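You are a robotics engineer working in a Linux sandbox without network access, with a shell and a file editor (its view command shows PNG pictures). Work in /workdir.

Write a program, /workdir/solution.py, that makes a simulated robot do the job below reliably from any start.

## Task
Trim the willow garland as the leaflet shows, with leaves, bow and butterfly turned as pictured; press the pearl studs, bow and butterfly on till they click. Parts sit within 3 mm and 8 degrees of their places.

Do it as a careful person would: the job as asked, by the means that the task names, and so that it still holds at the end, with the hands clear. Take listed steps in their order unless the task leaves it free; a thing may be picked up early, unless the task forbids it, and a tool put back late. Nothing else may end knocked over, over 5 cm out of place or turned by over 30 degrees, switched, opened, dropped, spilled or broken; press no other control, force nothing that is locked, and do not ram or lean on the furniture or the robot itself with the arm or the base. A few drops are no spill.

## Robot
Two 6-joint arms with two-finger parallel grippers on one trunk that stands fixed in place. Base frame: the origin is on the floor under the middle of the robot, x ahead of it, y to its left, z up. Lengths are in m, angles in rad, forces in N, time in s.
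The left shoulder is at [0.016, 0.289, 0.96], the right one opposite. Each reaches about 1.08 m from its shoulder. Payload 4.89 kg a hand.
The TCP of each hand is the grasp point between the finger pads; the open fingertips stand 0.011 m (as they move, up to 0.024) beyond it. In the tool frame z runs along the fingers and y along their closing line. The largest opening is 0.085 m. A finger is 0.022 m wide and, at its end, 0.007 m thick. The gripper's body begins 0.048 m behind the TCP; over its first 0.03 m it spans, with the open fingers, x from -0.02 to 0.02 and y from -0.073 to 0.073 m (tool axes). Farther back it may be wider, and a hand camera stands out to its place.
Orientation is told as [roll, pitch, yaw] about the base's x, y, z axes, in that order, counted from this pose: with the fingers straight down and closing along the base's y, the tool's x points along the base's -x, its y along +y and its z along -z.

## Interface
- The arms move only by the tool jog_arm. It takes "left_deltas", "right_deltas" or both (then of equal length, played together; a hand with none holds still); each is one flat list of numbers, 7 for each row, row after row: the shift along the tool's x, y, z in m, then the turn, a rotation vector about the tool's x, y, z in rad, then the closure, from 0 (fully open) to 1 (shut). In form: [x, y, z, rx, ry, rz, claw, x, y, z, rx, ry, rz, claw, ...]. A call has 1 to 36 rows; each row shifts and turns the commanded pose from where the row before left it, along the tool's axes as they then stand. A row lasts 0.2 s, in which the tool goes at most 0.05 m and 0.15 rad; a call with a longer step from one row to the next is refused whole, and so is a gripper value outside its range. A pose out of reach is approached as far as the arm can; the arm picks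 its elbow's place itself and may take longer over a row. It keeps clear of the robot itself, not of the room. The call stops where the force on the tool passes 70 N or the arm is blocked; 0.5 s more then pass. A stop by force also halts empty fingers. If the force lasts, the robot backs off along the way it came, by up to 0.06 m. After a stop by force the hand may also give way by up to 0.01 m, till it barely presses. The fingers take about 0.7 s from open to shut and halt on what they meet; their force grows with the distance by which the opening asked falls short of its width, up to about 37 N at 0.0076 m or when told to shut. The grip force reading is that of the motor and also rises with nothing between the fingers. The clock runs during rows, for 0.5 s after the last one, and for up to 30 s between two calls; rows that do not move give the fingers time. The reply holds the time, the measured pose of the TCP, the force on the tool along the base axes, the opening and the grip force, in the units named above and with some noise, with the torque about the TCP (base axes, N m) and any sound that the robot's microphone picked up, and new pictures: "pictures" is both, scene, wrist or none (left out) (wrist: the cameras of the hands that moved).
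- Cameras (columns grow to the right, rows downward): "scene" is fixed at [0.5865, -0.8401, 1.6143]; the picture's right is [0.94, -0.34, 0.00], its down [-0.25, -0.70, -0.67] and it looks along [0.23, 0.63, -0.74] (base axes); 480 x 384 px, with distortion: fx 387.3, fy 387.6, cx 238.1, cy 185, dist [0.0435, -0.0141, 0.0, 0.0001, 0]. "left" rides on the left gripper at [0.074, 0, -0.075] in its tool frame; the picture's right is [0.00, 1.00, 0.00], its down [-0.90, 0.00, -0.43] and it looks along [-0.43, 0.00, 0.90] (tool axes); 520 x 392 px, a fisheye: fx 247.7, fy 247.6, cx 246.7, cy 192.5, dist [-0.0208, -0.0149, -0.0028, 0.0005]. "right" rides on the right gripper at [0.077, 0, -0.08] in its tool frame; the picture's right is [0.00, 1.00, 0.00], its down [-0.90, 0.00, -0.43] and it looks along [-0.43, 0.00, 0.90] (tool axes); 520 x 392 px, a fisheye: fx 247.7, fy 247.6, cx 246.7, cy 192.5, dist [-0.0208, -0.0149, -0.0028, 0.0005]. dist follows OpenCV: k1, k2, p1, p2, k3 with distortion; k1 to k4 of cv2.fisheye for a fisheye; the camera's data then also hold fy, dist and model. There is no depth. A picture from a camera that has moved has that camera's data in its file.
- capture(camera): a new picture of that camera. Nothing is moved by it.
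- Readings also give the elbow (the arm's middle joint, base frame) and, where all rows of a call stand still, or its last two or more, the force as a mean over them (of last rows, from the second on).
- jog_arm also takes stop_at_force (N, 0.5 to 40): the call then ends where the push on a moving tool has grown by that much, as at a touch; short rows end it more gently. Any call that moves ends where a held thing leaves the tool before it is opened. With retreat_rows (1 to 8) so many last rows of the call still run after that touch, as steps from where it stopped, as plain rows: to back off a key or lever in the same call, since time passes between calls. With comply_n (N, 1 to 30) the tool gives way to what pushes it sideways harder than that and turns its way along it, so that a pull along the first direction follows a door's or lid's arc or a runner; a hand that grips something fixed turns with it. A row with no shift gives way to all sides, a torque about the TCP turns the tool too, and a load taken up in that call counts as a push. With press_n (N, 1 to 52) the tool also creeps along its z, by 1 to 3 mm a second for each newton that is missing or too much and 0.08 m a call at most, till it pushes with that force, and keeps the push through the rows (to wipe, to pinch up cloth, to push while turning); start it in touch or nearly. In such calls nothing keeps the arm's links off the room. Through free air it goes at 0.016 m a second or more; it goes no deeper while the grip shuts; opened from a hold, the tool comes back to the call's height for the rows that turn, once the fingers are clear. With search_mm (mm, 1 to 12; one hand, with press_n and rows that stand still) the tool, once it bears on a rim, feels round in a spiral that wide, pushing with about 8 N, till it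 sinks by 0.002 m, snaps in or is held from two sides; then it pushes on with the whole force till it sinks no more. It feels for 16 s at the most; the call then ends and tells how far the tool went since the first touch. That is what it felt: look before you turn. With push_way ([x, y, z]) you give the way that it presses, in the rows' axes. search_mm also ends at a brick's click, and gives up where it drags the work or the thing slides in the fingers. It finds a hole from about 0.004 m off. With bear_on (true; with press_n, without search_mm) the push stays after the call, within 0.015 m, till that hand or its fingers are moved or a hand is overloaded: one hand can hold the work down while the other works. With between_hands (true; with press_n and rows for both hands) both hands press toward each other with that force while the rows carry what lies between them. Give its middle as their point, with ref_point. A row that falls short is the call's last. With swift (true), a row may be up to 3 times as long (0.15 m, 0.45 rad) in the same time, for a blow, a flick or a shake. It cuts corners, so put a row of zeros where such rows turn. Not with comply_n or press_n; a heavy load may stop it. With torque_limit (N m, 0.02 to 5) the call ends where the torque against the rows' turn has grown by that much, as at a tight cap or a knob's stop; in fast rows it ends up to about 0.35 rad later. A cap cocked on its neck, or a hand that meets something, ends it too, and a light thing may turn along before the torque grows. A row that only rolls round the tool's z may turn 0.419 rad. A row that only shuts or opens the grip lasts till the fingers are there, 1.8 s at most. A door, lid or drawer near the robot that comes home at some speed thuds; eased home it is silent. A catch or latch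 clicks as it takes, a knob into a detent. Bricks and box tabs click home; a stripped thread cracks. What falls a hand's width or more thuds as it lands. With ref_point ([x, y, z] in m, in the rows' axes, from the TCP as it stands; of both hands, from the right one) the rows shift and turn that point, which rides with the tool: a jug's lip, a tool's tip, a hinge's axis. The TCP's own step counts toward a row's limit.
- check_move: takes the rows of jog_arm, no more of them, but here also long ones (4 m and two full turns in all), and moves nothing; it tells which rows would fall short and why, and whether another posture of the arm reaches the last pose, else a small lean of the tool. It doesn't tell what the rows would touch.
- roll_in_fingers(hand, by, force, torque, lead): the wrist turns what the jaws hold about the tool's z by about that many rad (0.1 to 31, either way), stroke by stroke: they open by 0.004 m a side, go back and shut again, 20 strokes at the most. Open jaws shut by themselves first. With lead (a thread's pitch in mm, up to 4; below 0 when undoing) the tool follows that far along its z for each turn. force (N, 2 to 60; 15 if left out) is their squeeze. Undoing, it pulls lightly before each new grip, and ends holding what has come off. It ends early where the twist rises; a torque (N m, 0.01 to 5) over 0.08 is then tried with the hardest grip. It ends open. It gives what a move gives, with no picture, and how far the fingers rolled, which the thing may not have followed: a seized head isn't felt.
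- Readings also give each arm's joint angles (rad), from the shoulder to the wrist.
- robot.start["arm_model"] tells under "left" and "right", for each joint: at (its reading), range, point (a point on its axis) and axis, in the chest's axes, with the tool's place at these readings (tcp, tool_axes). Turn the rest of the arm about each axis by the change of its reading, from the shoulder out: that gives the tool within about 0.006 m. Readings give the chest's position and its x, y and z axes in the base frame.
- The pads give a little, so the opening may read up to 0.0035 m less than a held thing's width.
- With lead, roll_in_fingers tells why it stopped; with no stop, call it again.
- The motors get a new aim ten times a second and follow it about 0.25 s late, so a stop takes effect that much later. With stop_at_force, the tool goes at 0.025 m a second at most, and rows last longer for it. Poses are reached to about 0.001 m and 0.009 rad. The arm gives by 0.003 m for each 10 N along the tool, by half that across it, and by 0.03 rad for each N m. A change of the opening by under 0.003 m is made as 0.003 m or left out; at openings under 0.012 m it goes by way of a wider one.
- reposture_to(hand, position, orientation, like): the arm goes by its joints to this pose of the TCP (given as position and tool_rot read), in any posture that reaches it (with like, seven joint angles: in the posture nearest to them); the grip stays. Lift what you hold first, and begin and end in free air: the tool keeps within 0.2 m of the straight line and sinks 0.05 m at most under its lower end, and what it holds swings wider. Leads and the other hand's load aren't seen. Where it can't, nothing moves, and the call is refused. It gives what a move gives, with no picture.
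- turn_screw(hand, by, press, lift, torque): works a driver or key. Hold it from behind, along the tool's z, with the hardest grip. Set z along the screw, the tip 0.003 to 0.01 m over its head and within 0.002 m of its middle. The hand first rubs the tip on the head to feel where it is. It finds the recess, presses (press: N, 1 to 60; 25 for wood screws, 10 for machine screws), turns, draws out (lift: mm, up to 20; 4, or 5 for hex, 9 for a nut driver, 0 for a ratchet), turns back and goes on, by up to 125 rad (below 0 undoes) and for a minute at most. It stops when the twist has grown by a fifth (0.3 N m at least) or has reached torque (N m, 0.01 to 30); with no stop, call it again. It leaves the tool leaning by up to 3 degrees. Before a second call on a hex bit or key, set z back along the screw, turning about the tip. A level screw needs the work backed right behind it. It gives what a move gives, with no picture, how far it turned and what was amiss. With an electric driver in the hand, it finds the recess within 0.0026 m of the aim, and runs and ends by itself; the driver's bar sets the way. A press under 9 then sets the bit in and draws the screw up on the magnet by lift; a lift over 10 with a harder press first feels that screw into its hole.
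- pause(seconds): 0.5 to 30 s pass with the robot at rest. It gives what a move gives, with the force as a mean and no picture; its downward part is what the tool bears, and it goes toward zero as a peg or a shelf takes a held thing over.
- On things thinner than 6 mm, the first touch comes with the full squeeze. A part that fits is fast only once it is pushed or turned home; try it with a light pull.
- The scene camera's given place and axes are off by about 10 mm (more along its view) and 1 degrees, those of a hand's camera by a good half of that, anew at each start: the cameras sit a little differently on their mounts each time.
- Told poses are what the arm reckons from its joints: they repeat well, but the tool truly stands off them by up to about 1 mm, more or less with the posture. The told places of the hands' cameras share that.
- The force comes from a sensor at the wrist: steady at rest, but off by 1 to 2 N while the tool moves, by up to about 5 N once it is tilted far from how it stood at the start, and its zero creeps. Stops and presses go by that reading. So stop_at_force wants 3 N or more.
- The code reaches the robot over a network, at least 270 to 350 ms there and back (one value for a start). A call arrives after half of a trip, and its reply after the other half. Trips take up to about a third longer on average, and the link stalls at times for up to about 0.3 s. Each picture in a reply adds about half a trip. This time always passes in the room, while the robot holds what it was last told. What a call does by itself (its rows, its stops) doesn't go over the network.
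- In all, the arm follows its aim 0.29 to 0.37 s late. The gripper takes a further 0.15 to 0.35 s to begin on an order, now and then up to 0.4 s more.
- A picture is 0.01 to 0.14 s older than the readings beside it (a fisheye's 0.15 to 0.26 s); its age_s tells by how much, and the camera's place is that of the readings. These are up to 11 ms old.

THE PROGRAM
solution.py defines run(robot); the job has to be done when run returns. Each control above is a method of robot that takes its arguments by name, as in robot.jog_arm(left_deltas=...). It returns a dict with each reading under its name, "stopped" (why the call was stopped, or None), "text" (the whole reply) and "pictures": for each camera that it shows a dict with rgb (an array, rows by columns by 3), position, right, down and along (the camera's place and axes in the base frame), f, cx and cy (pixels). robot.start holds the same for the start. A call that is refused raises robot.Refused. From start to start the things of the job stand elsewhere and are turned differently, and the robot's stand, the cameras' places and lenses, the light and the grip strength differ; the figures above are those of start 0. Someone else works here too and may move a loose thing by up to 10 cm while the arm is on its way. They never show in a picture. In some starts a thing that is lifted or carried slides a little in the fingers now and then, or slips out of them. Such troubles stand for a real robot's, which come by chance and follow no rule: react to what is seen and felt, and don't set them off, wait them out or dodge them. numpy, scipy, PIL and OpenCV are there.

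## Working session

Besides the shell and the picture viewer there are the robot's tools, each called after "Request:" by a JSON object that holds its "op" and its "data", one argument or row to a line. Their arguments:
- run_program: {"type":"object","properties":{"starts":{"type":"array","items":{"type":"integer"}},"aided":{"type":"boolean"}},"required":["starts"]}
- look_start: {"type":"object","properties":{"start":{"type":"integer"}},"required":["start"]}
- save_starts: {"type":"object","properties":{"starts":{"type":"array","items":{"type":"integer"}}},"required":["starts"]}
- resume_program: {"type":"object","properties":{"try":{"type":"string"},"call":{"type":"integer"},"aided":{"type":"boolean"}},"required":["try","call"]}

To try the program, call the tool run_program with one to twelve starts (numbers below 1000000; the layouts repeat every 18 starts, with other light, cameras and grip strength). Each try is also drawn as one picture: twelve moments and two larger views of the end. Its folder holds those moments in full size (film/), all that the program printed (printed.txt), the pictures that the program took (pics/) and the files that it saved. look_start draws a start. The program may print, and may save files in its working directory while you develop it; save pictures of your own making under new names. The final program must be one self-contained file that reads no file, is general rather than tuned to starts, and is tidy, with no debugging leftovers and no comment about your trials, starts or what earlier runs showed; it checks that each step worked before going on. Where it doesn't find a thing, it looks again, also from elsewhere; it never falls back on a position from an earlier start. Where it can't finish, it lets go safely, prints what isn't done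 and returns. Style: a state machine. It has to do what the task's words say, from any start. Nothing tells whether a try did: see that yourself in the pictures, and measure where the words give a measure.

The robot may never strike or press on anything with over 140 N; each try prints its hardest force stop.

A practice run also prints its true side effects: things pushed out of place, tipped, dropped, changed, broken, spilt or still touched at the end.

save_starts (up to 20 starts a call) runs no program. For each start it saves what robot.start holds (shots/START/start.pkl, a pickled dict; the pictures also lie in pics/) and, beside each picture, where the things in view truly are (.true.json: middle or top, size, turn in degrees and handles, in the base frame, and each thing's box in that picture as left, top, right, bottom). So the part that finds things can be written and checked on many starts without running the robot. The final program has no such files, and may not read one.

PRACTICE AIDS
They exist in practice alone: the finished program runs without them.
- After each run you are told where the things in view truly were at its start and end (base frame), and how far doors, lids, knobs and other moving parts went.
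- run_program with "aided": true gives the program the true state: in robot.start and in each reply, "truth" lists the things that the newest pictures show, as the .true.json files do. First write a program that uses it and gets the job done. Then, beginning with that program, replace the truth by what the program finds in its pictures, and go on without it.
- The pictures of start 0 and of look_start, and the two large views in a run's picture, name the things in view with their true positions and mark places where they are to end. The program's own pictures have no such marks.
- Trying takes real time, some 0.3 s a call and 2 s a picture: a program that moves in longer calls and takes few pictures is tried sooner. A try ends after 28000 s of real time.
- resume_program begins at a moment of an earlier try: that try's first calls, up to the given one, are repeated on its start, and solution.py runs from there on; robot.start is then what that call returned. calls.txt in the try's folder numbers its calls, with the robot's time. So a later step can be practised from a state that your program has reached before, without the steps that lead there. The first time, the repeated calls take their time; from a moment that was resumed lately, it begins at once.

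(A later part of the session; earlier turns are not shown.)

```bash
cd /workdir; cat src/c_things.py src/e_see.py
```

```text
# ---------------------------------------------------------------- the kit (sizes in mm)

def flower_model(tint, edge, petal, wall, heart):
    return Model(Layer(Outline(disc(17), *rosette(6, 9, 17)), 0, 6.4, "petal", "edge"),
                 Layer(Outline(disc(11.7), *rosette(6, 6.3, 11.7, 30)), 6.4, 10, "heart", "wall"),
                 Layer(3.2, 10, 10, "hole"), tint=tint, shades=dict(edge=1, petal=1, wall=1),
                 ground=MAT, edge=edge, petal=petal, wall=wall, heart=heart, hole=np.multiply(edge, 0.5))


def lying_pearl_model():
    """A pearl stud on its side, with its dome towards x."""
    def cut(depth, tip):
        profile = [(-10, 7.45), (1.3, 7.45), (3.4, 6.95), (5.5, 5.2), (7.2, 2.6)]
        half = [(x, math.sqrt(radius ** 2 - depth ** 2)) for x, radius in profile if radius > depth]
        return Outline(polygon(mirrored(half + [(tip, 0)])))

    return Model(Layer(cut(5.5, 5.2), 0.5, 4, "wall"), Layer(cut(1.5, 7.7), 4, 10.9, "dome", "wall"),
                 Layer(cut(5, 5.6), 10.9, 13.7, "dome"), Layer(cut(6.9, 3.5), 13.7, 14.9, "dome"),
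                 tint=white_knobs, shades=dict(dome=1), ground=MAT, wall=(150, 145, 140), dome=(225, 220, 212))


def stub_model(radius, rim, top):
    return Model(Layer(12, -6.5, 0, "disc", "rim"), Layer(radius, 0, 8.3, "tip", "shaft"),
                 ground=WILLOW, rim=rim, disc=top, shaft=(136, 101, 62), tip=(205, 171, 126))


MAT, WILLOW = (140, 142, 147), (106, 90, 78)
ORANGE, TEAL = hue_tint(21, 14, 0.52), hue_tint(182, 30, 0.3)
PEG = Model(Layer(12, -6.5, 0, "disc", "rim"), Layer(3, 0, 21.3, "tip", "shaft"),
            Layer(2.2, 21.3, 29, "tip", "shaft"),
            ground=WILLOW, rim=(111, 81, 50), disc=(192, 155, 110), shaft=(136, 101, 62), tip=(205, 171, 126))
ORANGE_SEAT = stub_model(3.9, (173, 84, 34), (229, 123, 58))
TEAL_SEAT = stub_model(5.0, (29, 97, 90), (50, 139, 138))

BLADE = polygon(mirrored([(0, 0), (5, 5.5), (10, 10.3), (14.5, 12.75), (19.5, 13.8), (25, 12.8), (31, 9.8),
                          (37, 5.2), (43, 0)]))
LEAF_MODEL = Model(Layer(Outline(lambda x, y: BLADE(abs(x), y)), 0, 4.6, "blade", "edge"),
                   Layer(10, 0, 10.8, "hub", "wall"), Layer(3.3, 10.8, 10.8, "hole"),
                   tint=hue_tint(115, 36, 0.22), shades=dict(edge=1, blade=1, wall=1, hub=1),
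                   ground=MAT, edge=(40, 63, 34), blade=(92, 150, 81), wall=(48, 81, 40), hub=(98, 160, 88),
                   hole=(15, 37, 11))
FRILL_MODEL = Model(Layer(Outline(disc(32.5), *rosette(18, 5.5, 32.5)), 0, 3.7, "lace", "edge"),
                    Layer(Outline(*rosette(18, 1.92, 32.95), *rosette(18, 2.09, 26.96, 10),
                                  *rosette(18, 1.54, 20.46)), 3.7, 3.7, "eye"),
                    Layer(10, 3.7, 10.6, "hub", "wall"), Layer(3.2, 10.6, 10.6, "eye"),
                    tint=eyelets, shades=dict(lace=0, eye=1, hub=0),
                    ground=MAT, edge=(98, 96, 96), lace=(215, 210, 207), eye=(55, 52, 49), wall=(141, 138, 136),
                    hub=(220, 213, 209))
PEARL_MODEL = Model(Layer(7.45, 0, 11.3, "dome", "wall"), Layer(6.95, 11.3, 14.2, "dome", "brow"),
                    Layer(4.64, 14.2, 16.5, "dome"), Layer(2.2, 16.5, 17.9, "dome"),
                    tint=white_knobs, shades=dict(dome=1),
                    ground=MAT, wall=(135, 130, 125), brow=(175, 170, 165), dome=(225, 220, 212))
BUTTERFLY_MODEL = Model(
    Layer(Outline(*wings((13.08, 19.97, 9.07), (-1.08, 6, 0), (3.89, 6, 0)),
                  *wings((-13.95, 14.91, 6.61), (-0.99, 6, 0), (-4.27, 5, 0))), 0.6, 7.6, "wing", "edge"),
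    Layer(Outline(*wings((14.11, 20.93, 4.15)), *wings((-13.94, 14.91, 3.12))), 7.9, 7.9, "spot"),
    Layer(7.9, 0, 18.2, "body", "wall"), Layer(5.2, 18.2, 21, "body"),
    tint=hue_tint(20, 16, 0.42), shades=dict(wing=1, spot=0, body=0),
    ground=MAT, edge=(91, 45, 23), wing=(212, 121, 69), spot=(241, 233, 229), wall=(45, 32, 28), body=(74, 64, 60))
BOW_MODEL = Model(
    Layer(Outline(*[polygon(mirrored([(5, 3.3), (33.6, 5.58), (28.67, 0)]), way) for way in (28.4, -28.4)]),
          0, 4.45, "tail", "edge"),
    Layer(Outline(*wings((2.82, 8, 0), (-1.69, 8, 0), (4.21, 27.63, 5.99), (-7.18, 27.48, 7.25))),
          0, 10.4, "loop", "edge"),
    Layer(9.9, 0, 17, "knot", "wall"), Layer(7, 17, 20.1, "knot"),
    tint=TEAL, shades=dict(edge=1, tail=1, loop=1, wall=1, knot=1),
    ground=MAT, edge=(16, 54, 55), tail=(42, 103, 108), loop=(41, 131, 138), wall=(20, 70, 71), knot=(40, 125, 131))


@dataclass(eq=False)
class Hold:
    """A way for the pads to take a part (mm and degrees)."""
    width: float               # between the pads
    height: float              # of the fingertips over the part's base
    yaws: tuple = range(0, 360, 10)
    contact: float = 0.0       # how far beside the part's axis the pads have to bear
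    steepest: float = 90.0     # the most that the hand may be tilted
    firm: bool = True          # whether it is good for putting the part on or righting it, or only for moving it


@dataclass(eq=False)
class Kind:
    """A kind of part; it looks the same after each turn by its period (degrees; 0 if it is round)."""
    name: str
    model: Model
    period: int
    holds: tuple
    like_enough: float = 0.72  # the likeness from which on a picture counts as showing it
    snaps: bool = False
    pointed: bool = False      # the leaflet prescribes how it is turned
    upright: object = None     # for a part that has fallen over: its kind when it stands
    topple: int = 0            # and the turn (degrees) after which it drops back on its base

    @property
    def shows_in_shade(self):
        return self.model.tint is not white_knobs


def flower(colour, tint, *colours):
    holds = (Hold(47.2, 1.2, range(0, 360, 60), 8.5, 10), Hold(52, 1.2, range(30, 360, 60), firm=False))
    return Kind(colour + " flower", flower_model(tint, *colours), 60, holds)


def upside_down(kind, hold):
    return Kind("overturned " + kind.name, kind.model.upside_down(), kind.period, (hold,), upright=kind, topple=108)


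LEAF = Kind("leaf pair", LEAF_MODEL, 180, (Hold(21, 1.2, range(0, 360, 180), 4), Hold(19, 5.6, firm=False)),
            pointed=True)
FRILL = Kind("lace frill", FRILL_MODEL, 20, (Hold(19, 4.7),), like_enough=0.6)
PURPLE = flower("purple", hue_tint(264, 36, 0.14), (62, 46, 88), (115, 88, 165), (90, 72, 120), (172, 148, 212))
YELLOW = flower("yellow", hue_tint(49, 14, 0.34), (100, 76, 26), (220, 178, 54), (135, 105, 28), (250, 232, 132))
PINK = flower("pink", hue_tint(336, 30, 0.12), (108, 55, 72), (212, 115, 150), (158, 92, 116), (240, 182, 206))
PEARL = Kind("pearl stud", PEARL_MODEL, 0, (Hold(15, 3),), snaps=True)
BUTTERFLY = Kind("butterfly", BUTTERFLY_MODEL, 360, (Hold(16, 9),), like_enough=0.6, snaps=True, pointed=True)
BOW = Kind("bow", BOW_MODEL, 360, (Hold(20, 11.5),), snaps=True, pointed=True)
KINDS = (LEAF, FRILL, PURPLE, YELLOW, PINK, BUTTERFLY, BOW, PEARL)
FALLEN = (Kind("lying pearl stud", lying_pearl_model(), 360,
               (Hold(15, 1, (180,), 5), Hold(15, 1.5, (0, 180), firm=False), Hold(18, 2, (90, 270), firm=False)),
               upright=PEARL, topple=72),
          upside_down(LEAF, Hold(21, 1.2, (0, 180), 4)), upside_down(FRILL, Hold(76, 1.2, range(10, 360, 20))),
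          *(upside_down(kind, Hold(52, 1.2, range(30, 360, 60))) for kind in (PURPLE, YELLOW, PINK)))
SHUT_TIPS = Hold(0, 0)

# The leaflet's steps, as parts by seat. Seats count anticlockwise from the orange one, and
# each part ends with its x axis pointing out from the ring's middle.
STEPS = ({1: LEAF, 3: LEAF, 5: LEAF, 7: LEAF},
         {2: FRILL, 6: FRILL},
         {1: PURPLE, 2: YELLOW, 3: PINK, 5: PINK, 6: YELLOW, 7: PURPLE},
         {seat: PEARL for seat in (1, 2, 3, 5, 6, 7)},
         {0: BUTTERFLY, 4: BOW})


# ---------------------------------------------------------------- the ring

RING_RADIUS, WILLOW_RADIUS, SEAT_HEIGHT = 0.1048, 0.018, 0.034


def seat_on(ring, seat):
    """A seat's frame: on top of its disc, with x pointing out from the ring's middle."""
    angle = seat * math.pi / 4
    return ring @ Pose.flat(RING_RADIUS * heading(angle), angle)


@functools.cache
def seat_model(seat, stack):
    """What shows best of a seat with these parts on it, in the seat's frame."""
    if not stack:
        return {0: ORANGE_SEAT, 4: TEAL_SEAT}.get(seat, PEG)
    layers, colours, base = [], {"ground": WILLOW}, 0.0
    for kind in stack:
        if kind is not PEARL:
            layers, colours = [], {"ground": WILLOW}
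        for layer in kind.model.layers:
            names = [face and kind.name + face for face in (layer.top, layer.side)]
            layers.append(Layer(layer.outline, base + layer.low, base + layer.high, *names))
        colours.update({kind.name + face: kind.model.colours[face] for face in kind.model.faces[1:]})
        base += kind.model.height / MM
    if not stack[-1].snaps:
        layers += [dataclasses.replace(layer, low=max(layer.low, base)) for layer in PEG.layers[1:]]
        colours.update({face: PEG.colours[face] for face in ("shaft", "tip")})
    return Model(*layers, **colours)


def blob_middles(evidence):
    mask = cv2.morphologyEx((evidence > 0.5).astype(np.uint8), cv2.MORPH_OPEN, np.ones((3, 3), np.uint8))
    _, _, stats, middles = cv2.connectedComponentsWithStats(mask)
    return middles[1:][stats[1:, cv2.CC_STAT_AREA] > 25]


class Garland:
    """The ring and the parts that are on it."""

    def __init__(self):
        self.pose = None
        self.stacks = [()] * 8

    @property
    def table(self):
        return self.pose.p[2] - SEAT_HEIGHT

    def distance(self, points):
        """How far points are from the willow, seen from above."""
        return np.abs(np.linalg.norm((points - self.pose.p)[..., :2], axis=-1) - RING_RADIUS) - WILLOW_RADIUS

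    def things(self, stacks, but=None):
        """The poses and models of the seats and of some stacks of parts on them."""
        for seat, stack in enumerate(stacks):
            pose = seat_on(self.pose, seat)
            if seat != but:
                yield pose, seat_model(seat, ())
                for kind in stack:
                    yield pose, kind.model
                    pose = pose.shifted(UP * kind.model.height)

    def place_on(self, seat, level=None):
        """Where a part belongs that goes on this seat next, or at a level of its stack."""
        return seat_on(self.pose, seat).shifted(UP * sum(kind.model.height for kind in self.stacks[seat][:level]))

    def bears(self, pose, seat):
        """Whether a part in that pose is on a seat's peg."""
        offset = pose.p - self.place_on(seat).p
        return length(offset[:2]) < 4 * MM and offset[2] > -5 * MM and pose.lean < 0.35

    def in_sight(self, view, ring):
        """The seats that a view has clear before it."""
        seats = []
        for seat, stack in enumerate(self.stacks):
            pose = seat_on(ring, seat)
            core = pose.place([[x, y, z] for x in (-0.009, 0.009) for y in (-0.009, 0.009)
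                               for z in (0.0, seat_model(seat, stack).height)])
            if view.shows(core, 4).all() and unit(view.camera.p - pose.p)[2] > 0.5:
                seats.append(seat)
        return seats

    def sightings(self, view, ring, reach, exact=True):
        """The pixels of the seats that show in a view near where they should, by seat."""
        found = {}
        for seat in self.in_sight(view, ring):
            stack = self.stacks[seat]
            model, pose = seat_model(seat, stack), seat_on(ring, seat)
            likeness, pose = seek(view, model, pose, reach)
            if likeness < 0.33:
                continue
            if exact:
                twists = across_sight(view, pose.p) + ([AXES[5]] if stack else [])
                pose, _ = fit([view], model, pose, twists, blurs=(1.0, 0.0))
            found[seat] = view.project(pose.p)
        return found

    def discover(self, view):
        """The ring's pose from a view of its orange and teal seats, or None."""
        best, most = None, 4
        for orange, teal in itertools.product(*[blob_middles(view.tinted(tint) * ~view.hidden)
                                                for tint in (ORANGE, TEAL)]):
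            ends = view.meet([orange, teal], view.camera.p[2] - 1.0) - view.camera.p
            drop = 2 * RING_RADIUS / max(length(ends[0] - ends[1]), 1e-6)
            ring = Pose.flat(view.camera.p + drop * ends.mean(axis=0), math.atan2(*(ends[0] - ends[1])[1::-1]))
            expected, slack = (self.pose.p[2], 0.035) if self.pose else (view.camera.p[2] - 0.3, 0.17)
            if abs(ring.p[2] - expected) > slack:
                continue
            found = self.sightings(view, ring, 12, exact=False)
            ring, agreed = self.matched(view, ring, found, 2.5, axes=(0, 1, 2, 5))
            if len(agreed) > most:
                best, most = ring, len(agreed)
        return best

    @staticmethod
    def matched(view, ring, found, tolerance, favourite=None, axes=(0, 1, 5)):
        """The ring shifted and turned to fit the sightings, and the seats that agree with it."""
        if len(found) < 2:
            return ring, []
        seats = list(found)
        weights = np.array([[2.0 if seat == favourite else 1.0] for seat in seats])

        def moved(x):
            return ring.moved(x @ np.eye(6)[list(axes)])

        def misses(x):
            return view.project([seat_on(moved(x), seat).p for seat in seats]) - [found[seat] for seat in seats]

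        x = np.zeros(len(axes))
        for scale in (3.0, 0.7):
            x = least_squares(lambda x: (weights * misses(x)).ravel(), x, loss="cauchy", f_scale=scale,
                              x_scale=MM).x
        return moved(x), [seat for seat, miss in zip(seats, misses(x)) if length(miss) < tolerance]

    def follow(self, view, favourite=None, without=None):
        """Measures the ring anew near where it was; tells whether the view showed it."""
        for reach in (12, 32):
            found = self.sightings(view, self.pose, reach)
            found.pop(without, None)
            ring, agreed = self.matched(view, self.pose, found, 1.6, favourite)
            fewest = 2 if length(ring.p - self.pose.p) < 4 * MM else 3
            if len(agreed) >= max(fewest, 0.6 * len(found)):
                self.pose = ring
                return True
        return False


def adjusted(views, sightings, mount, ring):
    """The camera's mount and the ring's pose that best explain the seats' pixels, and the misses left."""
    pixels = np.array([pixel for found in sightings for pixel in found.values()])

    def unpack(x):
        return Pose(x[:3], turn(x[3:6])), ring.moved(np.array([*x[6:9], 0, 0, x[9]]))

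    def misses(x):
        new_mount, new_ring = unpack(x)
        seats = np.array([seat_on(new_ring, seat).p for seat in range(8)])
        return np.concatenate([view.lens.project((view.told @ new_mount).local(seats[list(found)]))
                               for view, found in zip(views, sightings)]) - pixels

    x = np.r_[mount.p, turn_vector(mount.R), np.zeros(4)]
    for scale in (4.0, 0.5):
        x = least_squares(lambda x: np.r_[misses(x).ravel(), 10 * x[:6]], x, loss="cauchy", f_scale=scale,
                          x_scale=MM).x
    return *unpack(x), np.linalg.norm(misses(x), axis=1)


def calibrated(garland, views):
    """A hand camera's true mount and the ring's pose from views all round it; None if they disagree."""
    mount, ring, sightings = Pose.flat([0, 0, 0]), garland.pose, []
    for view in views:
        view.camera = view.told
        start = garland.discover(view)
        sightings.append(garland.sightings(view, start, 5, exact=False) if start else {})
    for reach in (20, 8, 4, None):
        if sum(map(len, sightings)) < 5:
            return None
        mount, ring, misses = adjusted(views, sightings, mount, ring)
        for view in views:
            view.camera = view.told @ mount
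        if reach:
            sightings = [garland.sightings(view, ring, reach, exact=reach < 5) for view in views]
    enough = sum(len(found) >= 3 for found in sightings) >= 4
    return (mount, ring) if enough and np.percentile(misses, 80) < 1.0 else None


# ---------------------------------------------------------------- loose parts

@dataclass(eq=False)
class Part:
    kind: Kind
    pose: Pose
    likeness: float = 1.0
    shifted: bool = False      # the robot has put it where it is
    views: list = None         # for a stray, which does not stand upright on the table: the views of it

    @property
    def sort(self):
        """Its kind when it stands upright."""
        return self.kind.upright or self.kind

    def matches(self, other, slack=6 * MM):
        return self.kind is other.kind and length(self.pose.p - other.pose.p) < slack


class Plan:
    """A view redrawn from straight above, as if everything lay at one height."""
    STEP = 1.5 * MM

    def __init__(self, view, height):
        reach = 1.3 * (view.camera.p[2] - height)
        axis = np.arange(-reach, reach, self.STEP)
        x, y = np.meshgrid(view.camera.p[0] + axis, view.camera.p[1] + axis)
        self.points = np.dstack([x, y, np.full(x.shape, height)])
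        self.pixels = view.project(self.points).astype(np.float32)
        self.shown = view.shows(self.points, 3) & (np.hypot(*np.meshgrid(axis, axis)) < reach)

    def redraw(self, image):
        return cv2.remap(image, self.pixels, None, cv2.INTER_LINEAR, borderMode=cv2.BORDER_REPLICATE)

    def spots(self, evidence, radius):
        """The places where a patch of about that radius stands out."""
        evidence, size = self.redraw(evidence), round(2.2 * radius / self.STEP) | 1
        evidence = cv2.blur(evidence, (3, 3))
        evidence = cv2.morphologyEx(evidence, cv2.MORPH_TOPHAT, np.ones((size, size), np.uint8)) * self.shown
        evidence = cv2.blur(cv2.blur(np.minimum(evidence, 1), (size // 2 | 1,) * 2), (size // 2 | 1,) * 2)
        peaks = (evidence == cv2.dilate(evidence, np.ones((size, size), np.uint8))) & (evidence > 0.14)
        return self.points[peaks & self.shown]


def measured(views, kind, pose, axes=(0, 1, 5)):
    """The part with its pose fitted along some axes; its likeness is that of the poorest view."""
    axes = [axis for axis in axes if kind.period or axis != 5]
    pose, patches = fit(views, kind.model, pose, AXES[axes], blurs=(1.2, 0.0))
    return Part(kind, pose, min(patch.likeness(pose) for patch in patches))


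def yaws_of(kind):
    return np.radians(np.linspace(0, kind.period, max(kind.period // 10, 5) if kind.period else 1, endpoint=False))


def pixel_reach(view, point, slack):
    return math.ceil(slack * view.lens.focal[0] / length(point - view.camera.p))


def recognised(view, kind, near, slack, least=None):
    """The upright part that a view shows within slack of a pose, with the yaw nearest to the pose's; or None."""
    likeness, pose = max((seek(view, kind.model, Pose.flat(near.p, near.yaw + yaw), pixel_reach(view, near.p, slack))
                          for yaw in yaws_of(kind)), key=lambda found: found[0])
    if likeness < 0.45:
        return None
    part = measured([view], kind, pose)
    if kind.period:
        part.pose = Pose.flat(part.pose.p, near.yaw + wrap(part.pose.yaw - near.yaw, math.radians(kind.period)))
    clear = view.shows(part.pose.place(kind.model.hull * [0.6, 0.6, 1])).mean() > 0.85
    return part if clear and part.likeness > (least or kind.like_enough) else None


def in_hand(view, kind, tool, expected):
    """A held part, which may have slid along the pads or turned between them."""
    closing = tool.R[:, 1]
    along = unit(np.cross(closing, UP))
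    twists = [np.r_[SHIFT * way, 0, 0, 0] for way in (along, closing, UP)] + [np.r_[0, 0, 0, TURN * closing], AXES[5]]
    if kind is PEARL:
        pose, _ = fit([view], kind.model, expected, twists[:1], blurs=(1.5, 0.0))
        return Part(kind, pose)
    best = None
    for pitch in (0.0, 0.15, -0.15):
        start = expected.moved(np.r_[0, 0, 0, pitch * closing])
        pose, patches = fit([view], kind.model, seek(view, kind.model, start, 14)[1], twists,
                            slack=(50, 5, 20, 50, 50), blurs=(2.5, 1.2, 0.0))
        part = Part(kind, pose, patches[0].likeness(pose))
        if best is None or part.likeness > best.likeness:
            best = part
        if best.likeness > 0.9 or length(expected.twist_to(best.pose) * [1, 1, 0, 0.03, 0.03, 0]) < 1.2 * MM:
            break
    slid = np.abs(expected.twist_to(best.pose)[:5] / [2.2 * MM, 2.2 * MM, 2.2 * MM, 0.03, 0.03]).max() > 1
    return best if slid else measured([view], kind, Pose.flat(expected.p, best.pose.yaw))


def parts_in(view, kinds, garland):
    """The parts of some kinds that seem to stand on the table in a view."""
    plan, parts = Plan(view, garland.table + 6 * MM), []
    for kind in kinds:
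        for x, y, _ in plan.spots(view.tinted(kind.model.tint), kind.model.radius):
            point = np.array([x, y, garland.table])
            if garland.distance(point) < -5 * MM:
                continue
            part = recognised(view, kind, Pose.flat(point), 0.6 * kind.model.radius + 6 * MM)
            if part and garland.distance(part.pose.p) > 0 and not any(map(part.matches, parts)):
                parts.append(part)
    return parts


def confirmed(sightings):
    """The parts on which two views agree, best first; sightings has a list of parts for each view."""
    parts = []
    for part in sorted(itertools.chain(*sightings), key=lambda part: -part.likeness):
        twins = sorted(twin.likeness for twin in itertools.chain(*sightings) if part.matches(twin))
        if len(twins) > 1 and not any(part.matches(other, 12 * MM) for other in parts):
            parts.append(Part(part.kind, part.pose, twins[-2]))
    return sorted(parts, key=lambda part: -part.likeness)


# ---------------------------------------------------------------- strays

def hints(views, kind, garland, known):
    """Where the views agree that something other than the known things (pose, model) has a kind's tint."""
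    model, heights = kind.model, garland.table + np.arange(6, 76, 4) * MM
    rays = []
    for view in views:
        masked = copy.copy(view)
        masked.hide([pose.place(layer.corners) for pose, thing in known if thing is model for layer in thing.layers], 1)
        for spot in Plan(view, heights[0]).spots(view.tinted(model.tint) * ~masked.hidden, model.radius):
            rays.append((view, np.array([view.meet(view.project(spot), height) for height in heights])))
    crossings = []
    for (one, first), (other, second) in itertools.combinations(rays, 2):
        gaps = np.linalg.norm(first - second, axis=1)
        point = (first + second)[gaps.argmin()] / 2
        propped = point[2] < garland.table + 0.025 or garland.distance(point) < 0.035
        if one is not other and propped and gaps.min() < 2 * MM + 0.15 * model.radius:
            crossings.append(point)
    points = []
    for point in sorted(crossings, key=lambda point: -promise(views, kind, point)):
        if all(length((point - other)[:2]) > model.radius for other in points):
            points.append(point)
    return points


def promise(views, kind, point):
    """How well the tint round a point fills a disc of the part's size, and no more, over the best views."""
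    rim = kind.model.radius * np.array([heading(k * math.pi / 12) for k in range(24)])
    fills = [0.0, 0.0]
    for view in views:
        points = point + np.multiply.outer([0.15, 0.35, 0.55, 0.75, 1.5], rim)
        if view.shows(points[:4]).all():
            u, v = np.moveaxis(view.project(points).astype(np.float32), -1, 0)
            tint = cv2.remap(view.tinted(kind.model.tint), u, v, cv2.INTER_LINEAR).clip(0, 1)
            fills.append(tint[:4].mean() - 0.5 * tint[4].mean())
    return sum(sorted(fills)[-3:])


def crossing(views, points, weights):
    """The point nearest to the lines from the views' cameras through some points."""
    normal, target = 1e-3 * np.eye(3), 1e-3 * np.mean(points, axis=0)
    for view, point, weight in zip(views, points, weights):
        sight = unit(point - view.camera.p)
        across = weight * (np.eye(3) - np.outer(sight, sight))
        normal, target = normal + across, target + across @ point
    return np.linalg.solve(normal, target)


def lies(views, kind, middle, leans, slack):
    """Poses that a part may have near a point, each with its likeness over the views; best first."""
    rated = []
    for lean, yaw in itertools.product(leans, yaws_of(kind)):
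        R = turn(lean) @ turn(UP * yaw)
        pose = Pose(middle - R[:, 2] * kind.model.height / 2, R)
        found = [seek(view, kind.model, pose, pixel_reach(view, middle, slack)) for view in views]
        scores = np.clip([likeness for likeness, _ in found], 0, 1)
        rated.append((scores.mean(), Pose(crossing(views, [pose.p for _, pose in found], scores ** 4), R)))
    return sorted(rated, key=lambda entry: -entry[0])


def best_fit(views, kind, starts, axes):
    """The part that fits the views best, from some start poses; its likeness is the mean over the views."""
    twists, parts = AXES[[axis for axis in axes if kind.period or axis != 5]], []
    for start in starts:
        pose, patches = fit(views, kind.model, start, twists, blurs=(2.0, 1.0, 0.0))
        parts.append(Part(kind, pose, np.mean([patch.likeness(pose) for patch in patches])))
    return max(parts, key=lambda part: part.likeness)


def lying_at(views, kind, point, table):
    """A part of a kind near a point, flat on the table or else propped up anyhow; or None."""
    level = lies(views, kind, point, [np.zeros(3)], 0.6 * kind.model.radius + 3 * MM)
    if level[0][0] < 0.35:
        return None
    part = best_fit(views, kind, [pose.at_height(table) for _, pose in level[:2]], (0, 1, 5))
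    if part.likeness < 0.93:
        leans = [lean * heading(k * math.pi / 3) for lean in (0.3, 0.65) for k in range(6)]
        leaning = lies(views, kind, level[0][1].p + UP * kind.model.height / 2, leans, 4 * MM)
        propped = best_fit(views, kind, [pose for _, pose in level[:1] + leaning[:2]], range(6))
        if propped.likeness > part.likeness + 0.04 and (propped.pose.lean > 0.06 or propped.pose.p[2] > table + 2 * MM):
            part, propped.views = propped, views
    if kind.upright:
        part.views = views
    return part


def stray_at(views, kind, point, table):
    """The part of a kind, upright or fallen, that best explains what the views show at a point; or None."""
    views = sorted((view for view in views if view.shows(point, 12)), key=lambda view: length(view.camera.p - point))[:4]
    ways = (kind, *(fallen for fallen in FALLEN if fallen.upright is kind)) if len(views) > 1 else ()

    def merit(part):
        inner = [Patch(view, part.kind.model, part.pose, 0.0).inner_likeness(part.pose) for view in views]
        return part.likeness + (0.5 * np.mean(inner) if kind.shows_in_shade else 0.0)

    best = max(filter(None, (lying_at(views, way, point, table) for way in ways)), key=merit, default=None)
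    return best if best and best.likeness > kind.like_enough - 0.05 else None


def sought(views, kind, garland, parts, count):
    """Up to count parts of a kind, however they lie, that are neither on the ring nor among the known parts."""
    known = [*garland.things(garland.stacks), *((part.pose, part.kind.model) for part in parts)]
    places, found = [pose.p for pose, model in known if model is kind.model], []
    for point in hints(views, kind, garland, known)[:count + 4]:
        part = stray_at(views, kind, point, garland.table)
        if part and all(length(part.pose.p - place) > 9 * MM for place in places):
            found.append(part)
            places.append(part.pose.p)
        if sum(part.likeness > kind.like_enough + 0.12 for part in found) >= count:
            break
    return found
```

```bash
cd /workdir; cat dev/scen1.py dev/hook.py dev/tr.py dev/kin.py dev/lib.py; cat dev/ed.py
```

```text
import random
TESTS, NOW = None, None
def SCENARIO(j, state):
    global TESTS, NOW, RNG
    name = state.__name__
    if TESTS is None:
        RNG = random.Random(int(abs(j.arms[0].tool.p[0] * 1e5)) + int(j.arms[0].view.rgb.sum()) % 1000)
        rest = [("flip", YELLOW), ("flip", LEAF), ("flip", FRILL), ("ring", LEAF), ("ring", PINK), ("ring", FRILL), ("ring", BUTTERFLY), ("ring", BOW), ("ring", PURPLE), ("ring", PEARL)]
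        RNG.shuffle(rest)
        TESTS = [("table", PEARL), ("ring", PEARL)] + rest[:6]
    if name == "give_up" and NOW:
        say("@@ FAILED", NOW[0], NOW[1].name, j.trouble)
        if j.held: j.let_go()
        j.parts[:] = [p for p in j.parts if not p.views]
        for k, n in j.missing().items(): NEEDED[k] -= n
        j.setbacks = 0; NOW = None
        return j.choose
    if name == "survey" and NOW and j.surveys >= 1:
        j.surveys = 0; j.trouble = "not found"; return j.give_up
    if name == "choose":
        strays = [p for p in j.parts if p.views]
        if strays:
            p = strays[0]
            if any(j.garland.bears(p.pose, s) for s in range(8)): j.trouble = "on a peg"; return j.give_up
            t = (j.planner.righting(p) or j.planner.moving(p)) if p.kind.upright else j.planner.moving(p, next(s for st in STEPS for s in st if st[s] is p.kind))
            if not t: j.trouble = "no plan"; return j.give_up
            j.task = t; j.use(t.arm); return j.approach
        if NOW and j.missing(): return j.survey
        if NOW: say("@@ OK", NOW[0], NOW[1].name)
        j.setbacks = 0; NOW = None; j.surveys = 0
        while TESTS:
            how, kind = TESTS.pop(0)
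            P = [p for p in j.parts if p.kind is kind]; RNG.shuffle(P); t = None
            for p in P:
                if how == "flip":
                    q = Part(dataclasses.replace(kind, topple=108, holds=(kind.holds[1],) if kind is YELLOW else kind.holds if kind is LEAF else (Hold(76, 1.0, range(0, 360, 20)),)), p.pose)
                    j.parts.remove(p); t = j.planner.righting(q); j.parts.append(p)
                    if t: t.part = p
                else:
                    t = cheapest(j.planner.liftable(p, p.pose, kind.holds[:1], (0, 8)))
                    if t: t.spot = p.pose.p
                if t: break
            if t:
                NOW = [how, kind, True]; say("@@ TEST", how, kind.name); j.task = t; j.use(t.arm); return j.approach
        return j.finish
    if name == "set_down" and NOW and NOW[2]:
        NOW[2] = False; arm = j.arm
        if NOW[0] == "flip":
            j.setbacks = 1; return j.set_down()
        if NOW[0] == "table": spot = next(j.planner.free_spots(j.task.part))
        else:
            a = RNG.uniform(0, 2 * math.pi); spot = j.garland.pose.p + (RING_RADIUS + RNG.uniform(-0.025, 0.025)) * heading(a)
        b = arm.posture(Pose(spot, attitude(0)))[0]
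        j.go(arm.within_reach(Pose(np.r_[spot[:2], j.travel_height], attitude(b, 0.3 if NOW[0] == "table" else 0.0))))
        arm.grip(arm.opening + 0.02); arm.grip(0.0)
        return j.lost
    return j.step(state)


import pickle, time, traceback
LOG = open("trace.txt", "w", buffering=1)
def say(*a): print(*a, file=LOG)
def mm(v): return "(" + ",".join("%.1f" % (1000 * x) for x in v) + ")"
def dumpP(p): return None if p is None else (p.p, p.R)
SHOTS, CALLS = [], [0]
_play, _look = Arm.play, Arm.look
def play(self, rows, **o):
    r = _play(self, rows, **o); t = self.reply["text"]; CALLS[0] += 1
    heard = re.findall(r"heard:.*", t)
    if self.reply["stopped"] or heard or "press_n" in o or "stop_at_force" in o:
        j = JOB; h = "h%.1f %s" % (1000 * j.height(), mm((self.tool @ j.held).p[:2] - j.goal().p[:2])) if j.held else "z%.1f" % (1000 * (self.tool.p[2] - j.garland.table))
        say("     #%d" % CALLS[0], {k: v for k, v in o.items() if k != "push_way"}, h, "w%.1f" % (1000 * self.opening), "F", np.round(self.reply[self.name + "_ft_force"]).tolist(), re.sub(r"stopped in row \d+ \(\w+ hand\): |; the commanded.*", "", self.reply["stopped"] or "").replace("the force on the tool changed by as much as was asked", "touch").replace("it sank and bears again, or is held from two sides", "sank")[:130], *heard)
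    return r
def look(self, *g):
    v = _look(self, *g); j = JOB; t = j.task
    SHOTS.append(dict(state=STATE, hand=self.name, pic=self.reply["pictures"].get(self.name), tool=dumpP(self.tool), mount=dumpP(self.mount), gains=self.gains, opening=self.opening, t=self.reply["time"],
                      ring=dumpP(j.garland.pose), stacks=[[KINDS.index(k) for k in s] for s in j.garland.stacks], held=dumpP(j.held),
                      task=t and dict(kind=(KINDS+FALLEN).index(t.part.kind), pose=dumpP(t.part.pose), seat=t.seat, yaw=t.yaw, tilt=t.tilt, spin=t.spin)))
    return v
Arm.play, Arm.look = play, look
_measured, _follow = measured, Garland.follow
def measured(views, kind, pose, *a):
    p = _measured(views, kind, pose, *a)
    if STATE in ("approach", "descend", "verify"):
        say("     s%d fit %.2f" % (len(SHOTS) - 1, p.likeness), mm((p.pose.p - pose.p)[:2]), "%.1fdeg" % math.degrees(wrap(p.pose.yaw - pose.yaw)))
    return p
def follow(self, view, *a, **k):
    old = self.pose; r = _follow(self, view, *a, **k)
    say("     s%d ring" % (len(SHOTS) - 1), r, len(self.in_sight(view, self.pose)), mm((self.pose.p - old.p)[:2]), "%.1fdeg" % math.degrees(wrap(self.pose.yaw - old.yaw)))
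    return r
Garland.follow = follow
_in_hand = in_hand
def in_hand(view, kind, tool, P):
    Q = _in_hand(view, kind, tool, P); y = tool.R[:, 1]; x = np.cross(y, UP); t = P.twist_to(Q.pose)
    say("     s%d hand %.2f x%.1f z%.1f p%.1f y%.1f" % (len(SHOTS) - 1, Q.likeness, t[:3] @ x * 1e3, t[2] * 1e3, math.degrees(t[3:] @ y), math.degrees(t[5])))
    return Q
_sought = sought
def sought(views, kind, g, *a):
    t0 = time.process_time(); F = _sought(views, kind, g, *a)
    say("     s%d-%d sought" % (len(SHOTS) - len(views), len(SHOTS) - 1), *['[%s %.2f %s z%.0f lean%.0f yaw%.0f]' % (p.kind.name, p.likeness, mm(p.pose.p[:2]), 1000 * (p.pose.p[2] - g.table), math.degrees(p.pose.lean), math.degrees(p.pose.yaw)) for p in F], "%.0fs" % (time.process_time() - t0))
    return F
_setback = Job.setback
def setback(self, trouble, state):
    say("  !! " + trouble); return _setback(self, trouble, state)
Job.setback = setback
def run(robot):
    global JOB, STATE
    JOB = j = Job(robot); state = j.find_ring
    try:
        while state:
            STATE = state.__name__; t = j.task
            if STATE == "approach":
                say("== %.0fs" % max(a.reply.get("time", 0) for a in j.arms), t.arm.name, t.part.kind.name, mm(t.part.pose.p[:2]), "seat", t.seat, "yaw", t.yaw, "tilt", t.tilt, "spin", t.spin, "topple %d" % t.topple if t.topple else "", "cost %.1f" % t.cost)
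            else: say("  " + STATE)
            state = SCENARIO(j, state) if "SCENARIO" in globals() else j.step(state)
            if STATE == "calibrate": say("   ", mm(j.garland.pose.p), mm(j.arm.mount.p), [(p.kind.name[:4], round(p.likeness, 2)) for p in j.parts if p.likeness < 0.8], {k.name: n for k, n in j.missing().items()})
    except Exception:
        say(traceback.format_exc()); print(traceback.format_exc()[-400:])
    say("end %.0fs" % j.arm.reply["time"]); pickle.dump(SHOTS, open("shots.pkl", "wb"))
import sys,re
for d in sys.argv[1:]:
    s=open(d+'/trace.txt').read()
    s=re.sub(r"\{'stop_at_force': [\d.]+\}","feel",s); s=re.sub(r"\{'press_n': (\d+), 'search_mm': \d+\}",r"SEARCH\1",s); s=re.sub(r"\{'press_n': (\d+)\}",r"press\1",s)
    s=re.sub(r"\.0([,\]])",r"\1",s); s=re.sub(r", ",",",s); s=s.replace('deg','°')
    s=re.sub(r"#\d+ ","",s); s=re.sub(r"w[\d.]+ F (\[.*?\]) *\n",r"\n",s)
    s=re.sub(r"\n +"," ",s)
    for a,b in (('descend','D'),('close','C'),('carry','K'),('thread','T'),('seat verify','V'),('verify','V'),(' choose',''),('ring True','R'),(' fit ',' '),('heard: ','')): s=s.replace(a,b)
    print(s)
import numpy as np, cv2, math
from scipy.spatial.transform import Rotation as Rot
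R0=np.diag([-1.,1.,-1.])
def rv(v): return Rot.from_rotvec(v).as_matrix()
def rpy2R(r): return Rot.from_euler('xyz',r).as_matrix()@R0
def R2rpy(R): return Rot.from_matrix(R@R0.T).as_euler('xyz')
def Rz(a): return rv([0,0,a])
def Ry(a): return rv([0,a,0])
def rays(pic,uv):
    uv=np.asarray(uv,float).reshape(-1,1,2)
    K=np.array([[pic['f'],0,pic['cx']],[0,pic['fy'],pic['cy']],[0,0,1]])
    D=np.array(pic['dist'],float)
    n=(cv2.fisheye.undistortPoints(uv,K,D) if pic['model']=='fisheye' else cv2.undistortPoints(uv,K,D)).reshape(-1,2)
    C=np.array([pic['right'],pic['down'],pic['along']]).T
    d=np.c_[n,np.ones(len(n))]@C.T
    return d/np.linalg.norm(d,axis=1)[:,None]
def onplane(pic,uv,z):
    d=rays(pic,uv); p=np.array(pic['position'])
    return p+d*((z-p[2])/d[:,2])[:,None]
def project(pic,P):
    C=np.array([pic['right'],pic['down'],pic['along']]).T
    c=(np.asarray(P,float)-np.array(pic['position']))@C
    D=pic['dist']
    r=np.hypot(c[...,0],c[...,1])+1e-12
    if pic['model']=='fisheye':
        t=np.arctan2(r,c[...,2]); t2=t*t
        s=t*(1+t2*(D[0]+t2*(D[1]+t2*(D[2]+t2*D[3]))))/r
    else:
        t2=(r/c[...,2])**2
        s=(1+t2*(D[0]+t2*(D[1]+t2*D[4])))/c[...,2]
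    return np.stack([pic['cx']+pic['f']*s*c[...,0],pic['cy']+pic['fy']*s*c[...,1]],-1)
class Chain:
    def __init__(s,m,chest):
        s.at=np.array(m['at']); s.pt=np.array(m['point'])+chest; s.ax=np.array(m['axis']); s.rng=np.array(m['range'])
        s.tcp=np.array(m['tcp'])+chest; s.R=np.array(m['tool_axes']).T
        s.idx=[0,1,3,4,5,6]
    def fk(s,q):
        R=np.eye(3); t=np.zeros(3); P=[];A=[]
        for i in s.idx:
            a=s.ax[i]/np.linalg.norm(s.ax[i])
            P.append(R@s.pt[i]+t); A.append(R@a)
            Q=rv(a*(q[i]-s.at[i]))
            t=R@(s.pt[i]-Q@s.pt[i])+t; R=R@Q
        return R@s.tcp+t,R@s.R,np.array(P),np.array(A)
    def ik(s,p,R,q0=None):
        q=np.array(s.at if q0 is None else q0,float)
        for _ in range(100):
            pp,RR,P,A=s.fk(q)
            e=np.r_[p-pp,Rot.from_matrix(R@RR.T).as_rotvec()]
            if np.linalg.norm(e)<1e-5: return q
            J=np.r_[np.cross(A,pp-P).T,A.T]
            dq=np.linalg.solve(J.T@J+1e-5*np.eye(6),J.T@e)
            dq*=min(1,0.3/np.abs(dq).max())
            q[s.idx]+=dq; q=np.clip(q,s.rng[:,0],s.rng[:,1])
        return None
import sys,pickle,json,time,glob,os
sys.path.insert(0,"/workdir/dev")
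for _f in sorted(glob.glob('/workdir/src/*.py')): exec(compile(open(_f).read(),_f,'exec'))
np.set_printoptions(precision=3,suppress=True,linewidth=170)
_L={}
def lens_of(p):
    k=(p['f'],p['cx'],p['cy'])
    if k not in _L: _L[k]=Lens(p)
    return _L[k]
def loadpic(path):
    p=json.load(open(path[:-4]+'.json')); p['rgb']=cv2.imread(path)[:,:,::-1].copy(); return p
def mkview(p,mount=None):
    if isinstance(p,str): p=loadpic(p)
    return View(p,lens_of(p),mount)
def tile(ims,cols,size=None):
    if size: ims=[cv2.resize(i,None,fx=size/max(i.shape[:2]),fy=size/max(i.shape[:2]),interpolation=cv2.INTER_CUBIC) for i in ims]
    H=max(i.shape[0] for i in ims); W=max(i.shape[1] for i in ims)
    ims=[np.pad(i,((0,H-i.shape[0]),(0,W-i.shape[1]),(0,0))) for i in ims]
    while len(ims)%cols: ims.append(np.zeros_like(ims[0]))
    return np.vstack([np.hstack(ims[i:i+cols]) for i in range(0,len(ims),cols)])
def u8(im): return np.clip(im,0,255).astype(np.uint8)
def save(name,im): cv2.imwrite('/workdir/v/'+name+'.png',u8(im)[:,:,::-1])
def triple(p): return [u8(p.rgb),u8(p.drawn),u8(128+2*(p.rgb-p.drawn)*p.seen[...,None])]
def mount0(hand):
    x=pickle.load(open(f'/workdir/dev/mount0_{hand}.pkl','rb')); return Pose(x[:3],turn(x[3:6]))
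def rect(v,pose,half=0.05,res=0.000125,grid=True):
    a=np.arange(-half,half,res); X,Y=np.meshgrid(a,-a)
    uv=v.project(pose.place(np.dstack([X,Y,0*X]))).astype(np.float32)
    im=u8(cv2.remap(v.rgb,uv[...,0],uv[...,1],cv2.INTER_CUBIC))
    if grid:
        for g in np.arange(-4,5)*0.01:
            k=int(round((g+half)/res))
            if 0<=k<len(a): im[k,::4]=255*(g==0); im[::4,k]=255*(g==0)
    return im
def loadrun(d,cal=None):
    out=[]; L=pickle.load(open(d+'/log.pkl','rb')); n=int(d.split('start')[1])
    class R: start=pickle.load(open(f'/workdir/shots/{n}/start.pkl','rb'))
    A={h:Arm(R,h) for h in ('left','right')}
    G={h:white_balance([e for e in L if e['hand']==h and e['tag']=='ring'][0]['pic']['rgb']) for h in A}
    for e in L:
        h=e['hand']; v=View(e['pic'],A[h].lens,Pose(*cal[n,h][:2]) if cal else None,G[h]); v.tool=v.told@A[h].bracket.inverse()
        v.hide([v.tool.place(b) for b in hand_blocks(0.085)],2 if cal else 0); v.tag=e['tag']; v.hand=h; out.append(v)
    return out
def truth(n): return json.load(open(f'/workdir/shots/{n%18}/pics/000_scene.true.json'))['things']
def PP(x): return None if x is None else Pose(*x)
def shots(d):
    S=pickle.load(open(f'/workdir/runs/{d}/shots.pkl','rb'))
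    for s in S:
        for k in ('tool','mount','ring','held'): s[k]=PP(s[k])
    return S
def sview(s,hide=True):
    v=View(s['pic'],lens_of(s['pic']),s['mount'],s['gains'])
    if hide: v.hide([s['tool'].place(b) for b in hand_blocks(s['opening'])],2)
    return v
def sgarland(s):
    g=Garland(); g.pose=s['ring']; g.stacks=[tuple(KINDS[k] for k in st) for st in s['stacks']]; return g
def sub(f,a,b,c=1):
    s=open(f).read(); assert a in s,(f,a); open(f,'w').write(s.replace(a,b) if c==0 else s.replace(a,b,c))
def cut(f,a,b,new):
    s=open(f).read(); i=s.index(a); j=s.index(b,i+1) if b else len(s); open(f,'w').write(s[:i]+new+s[j:])
```

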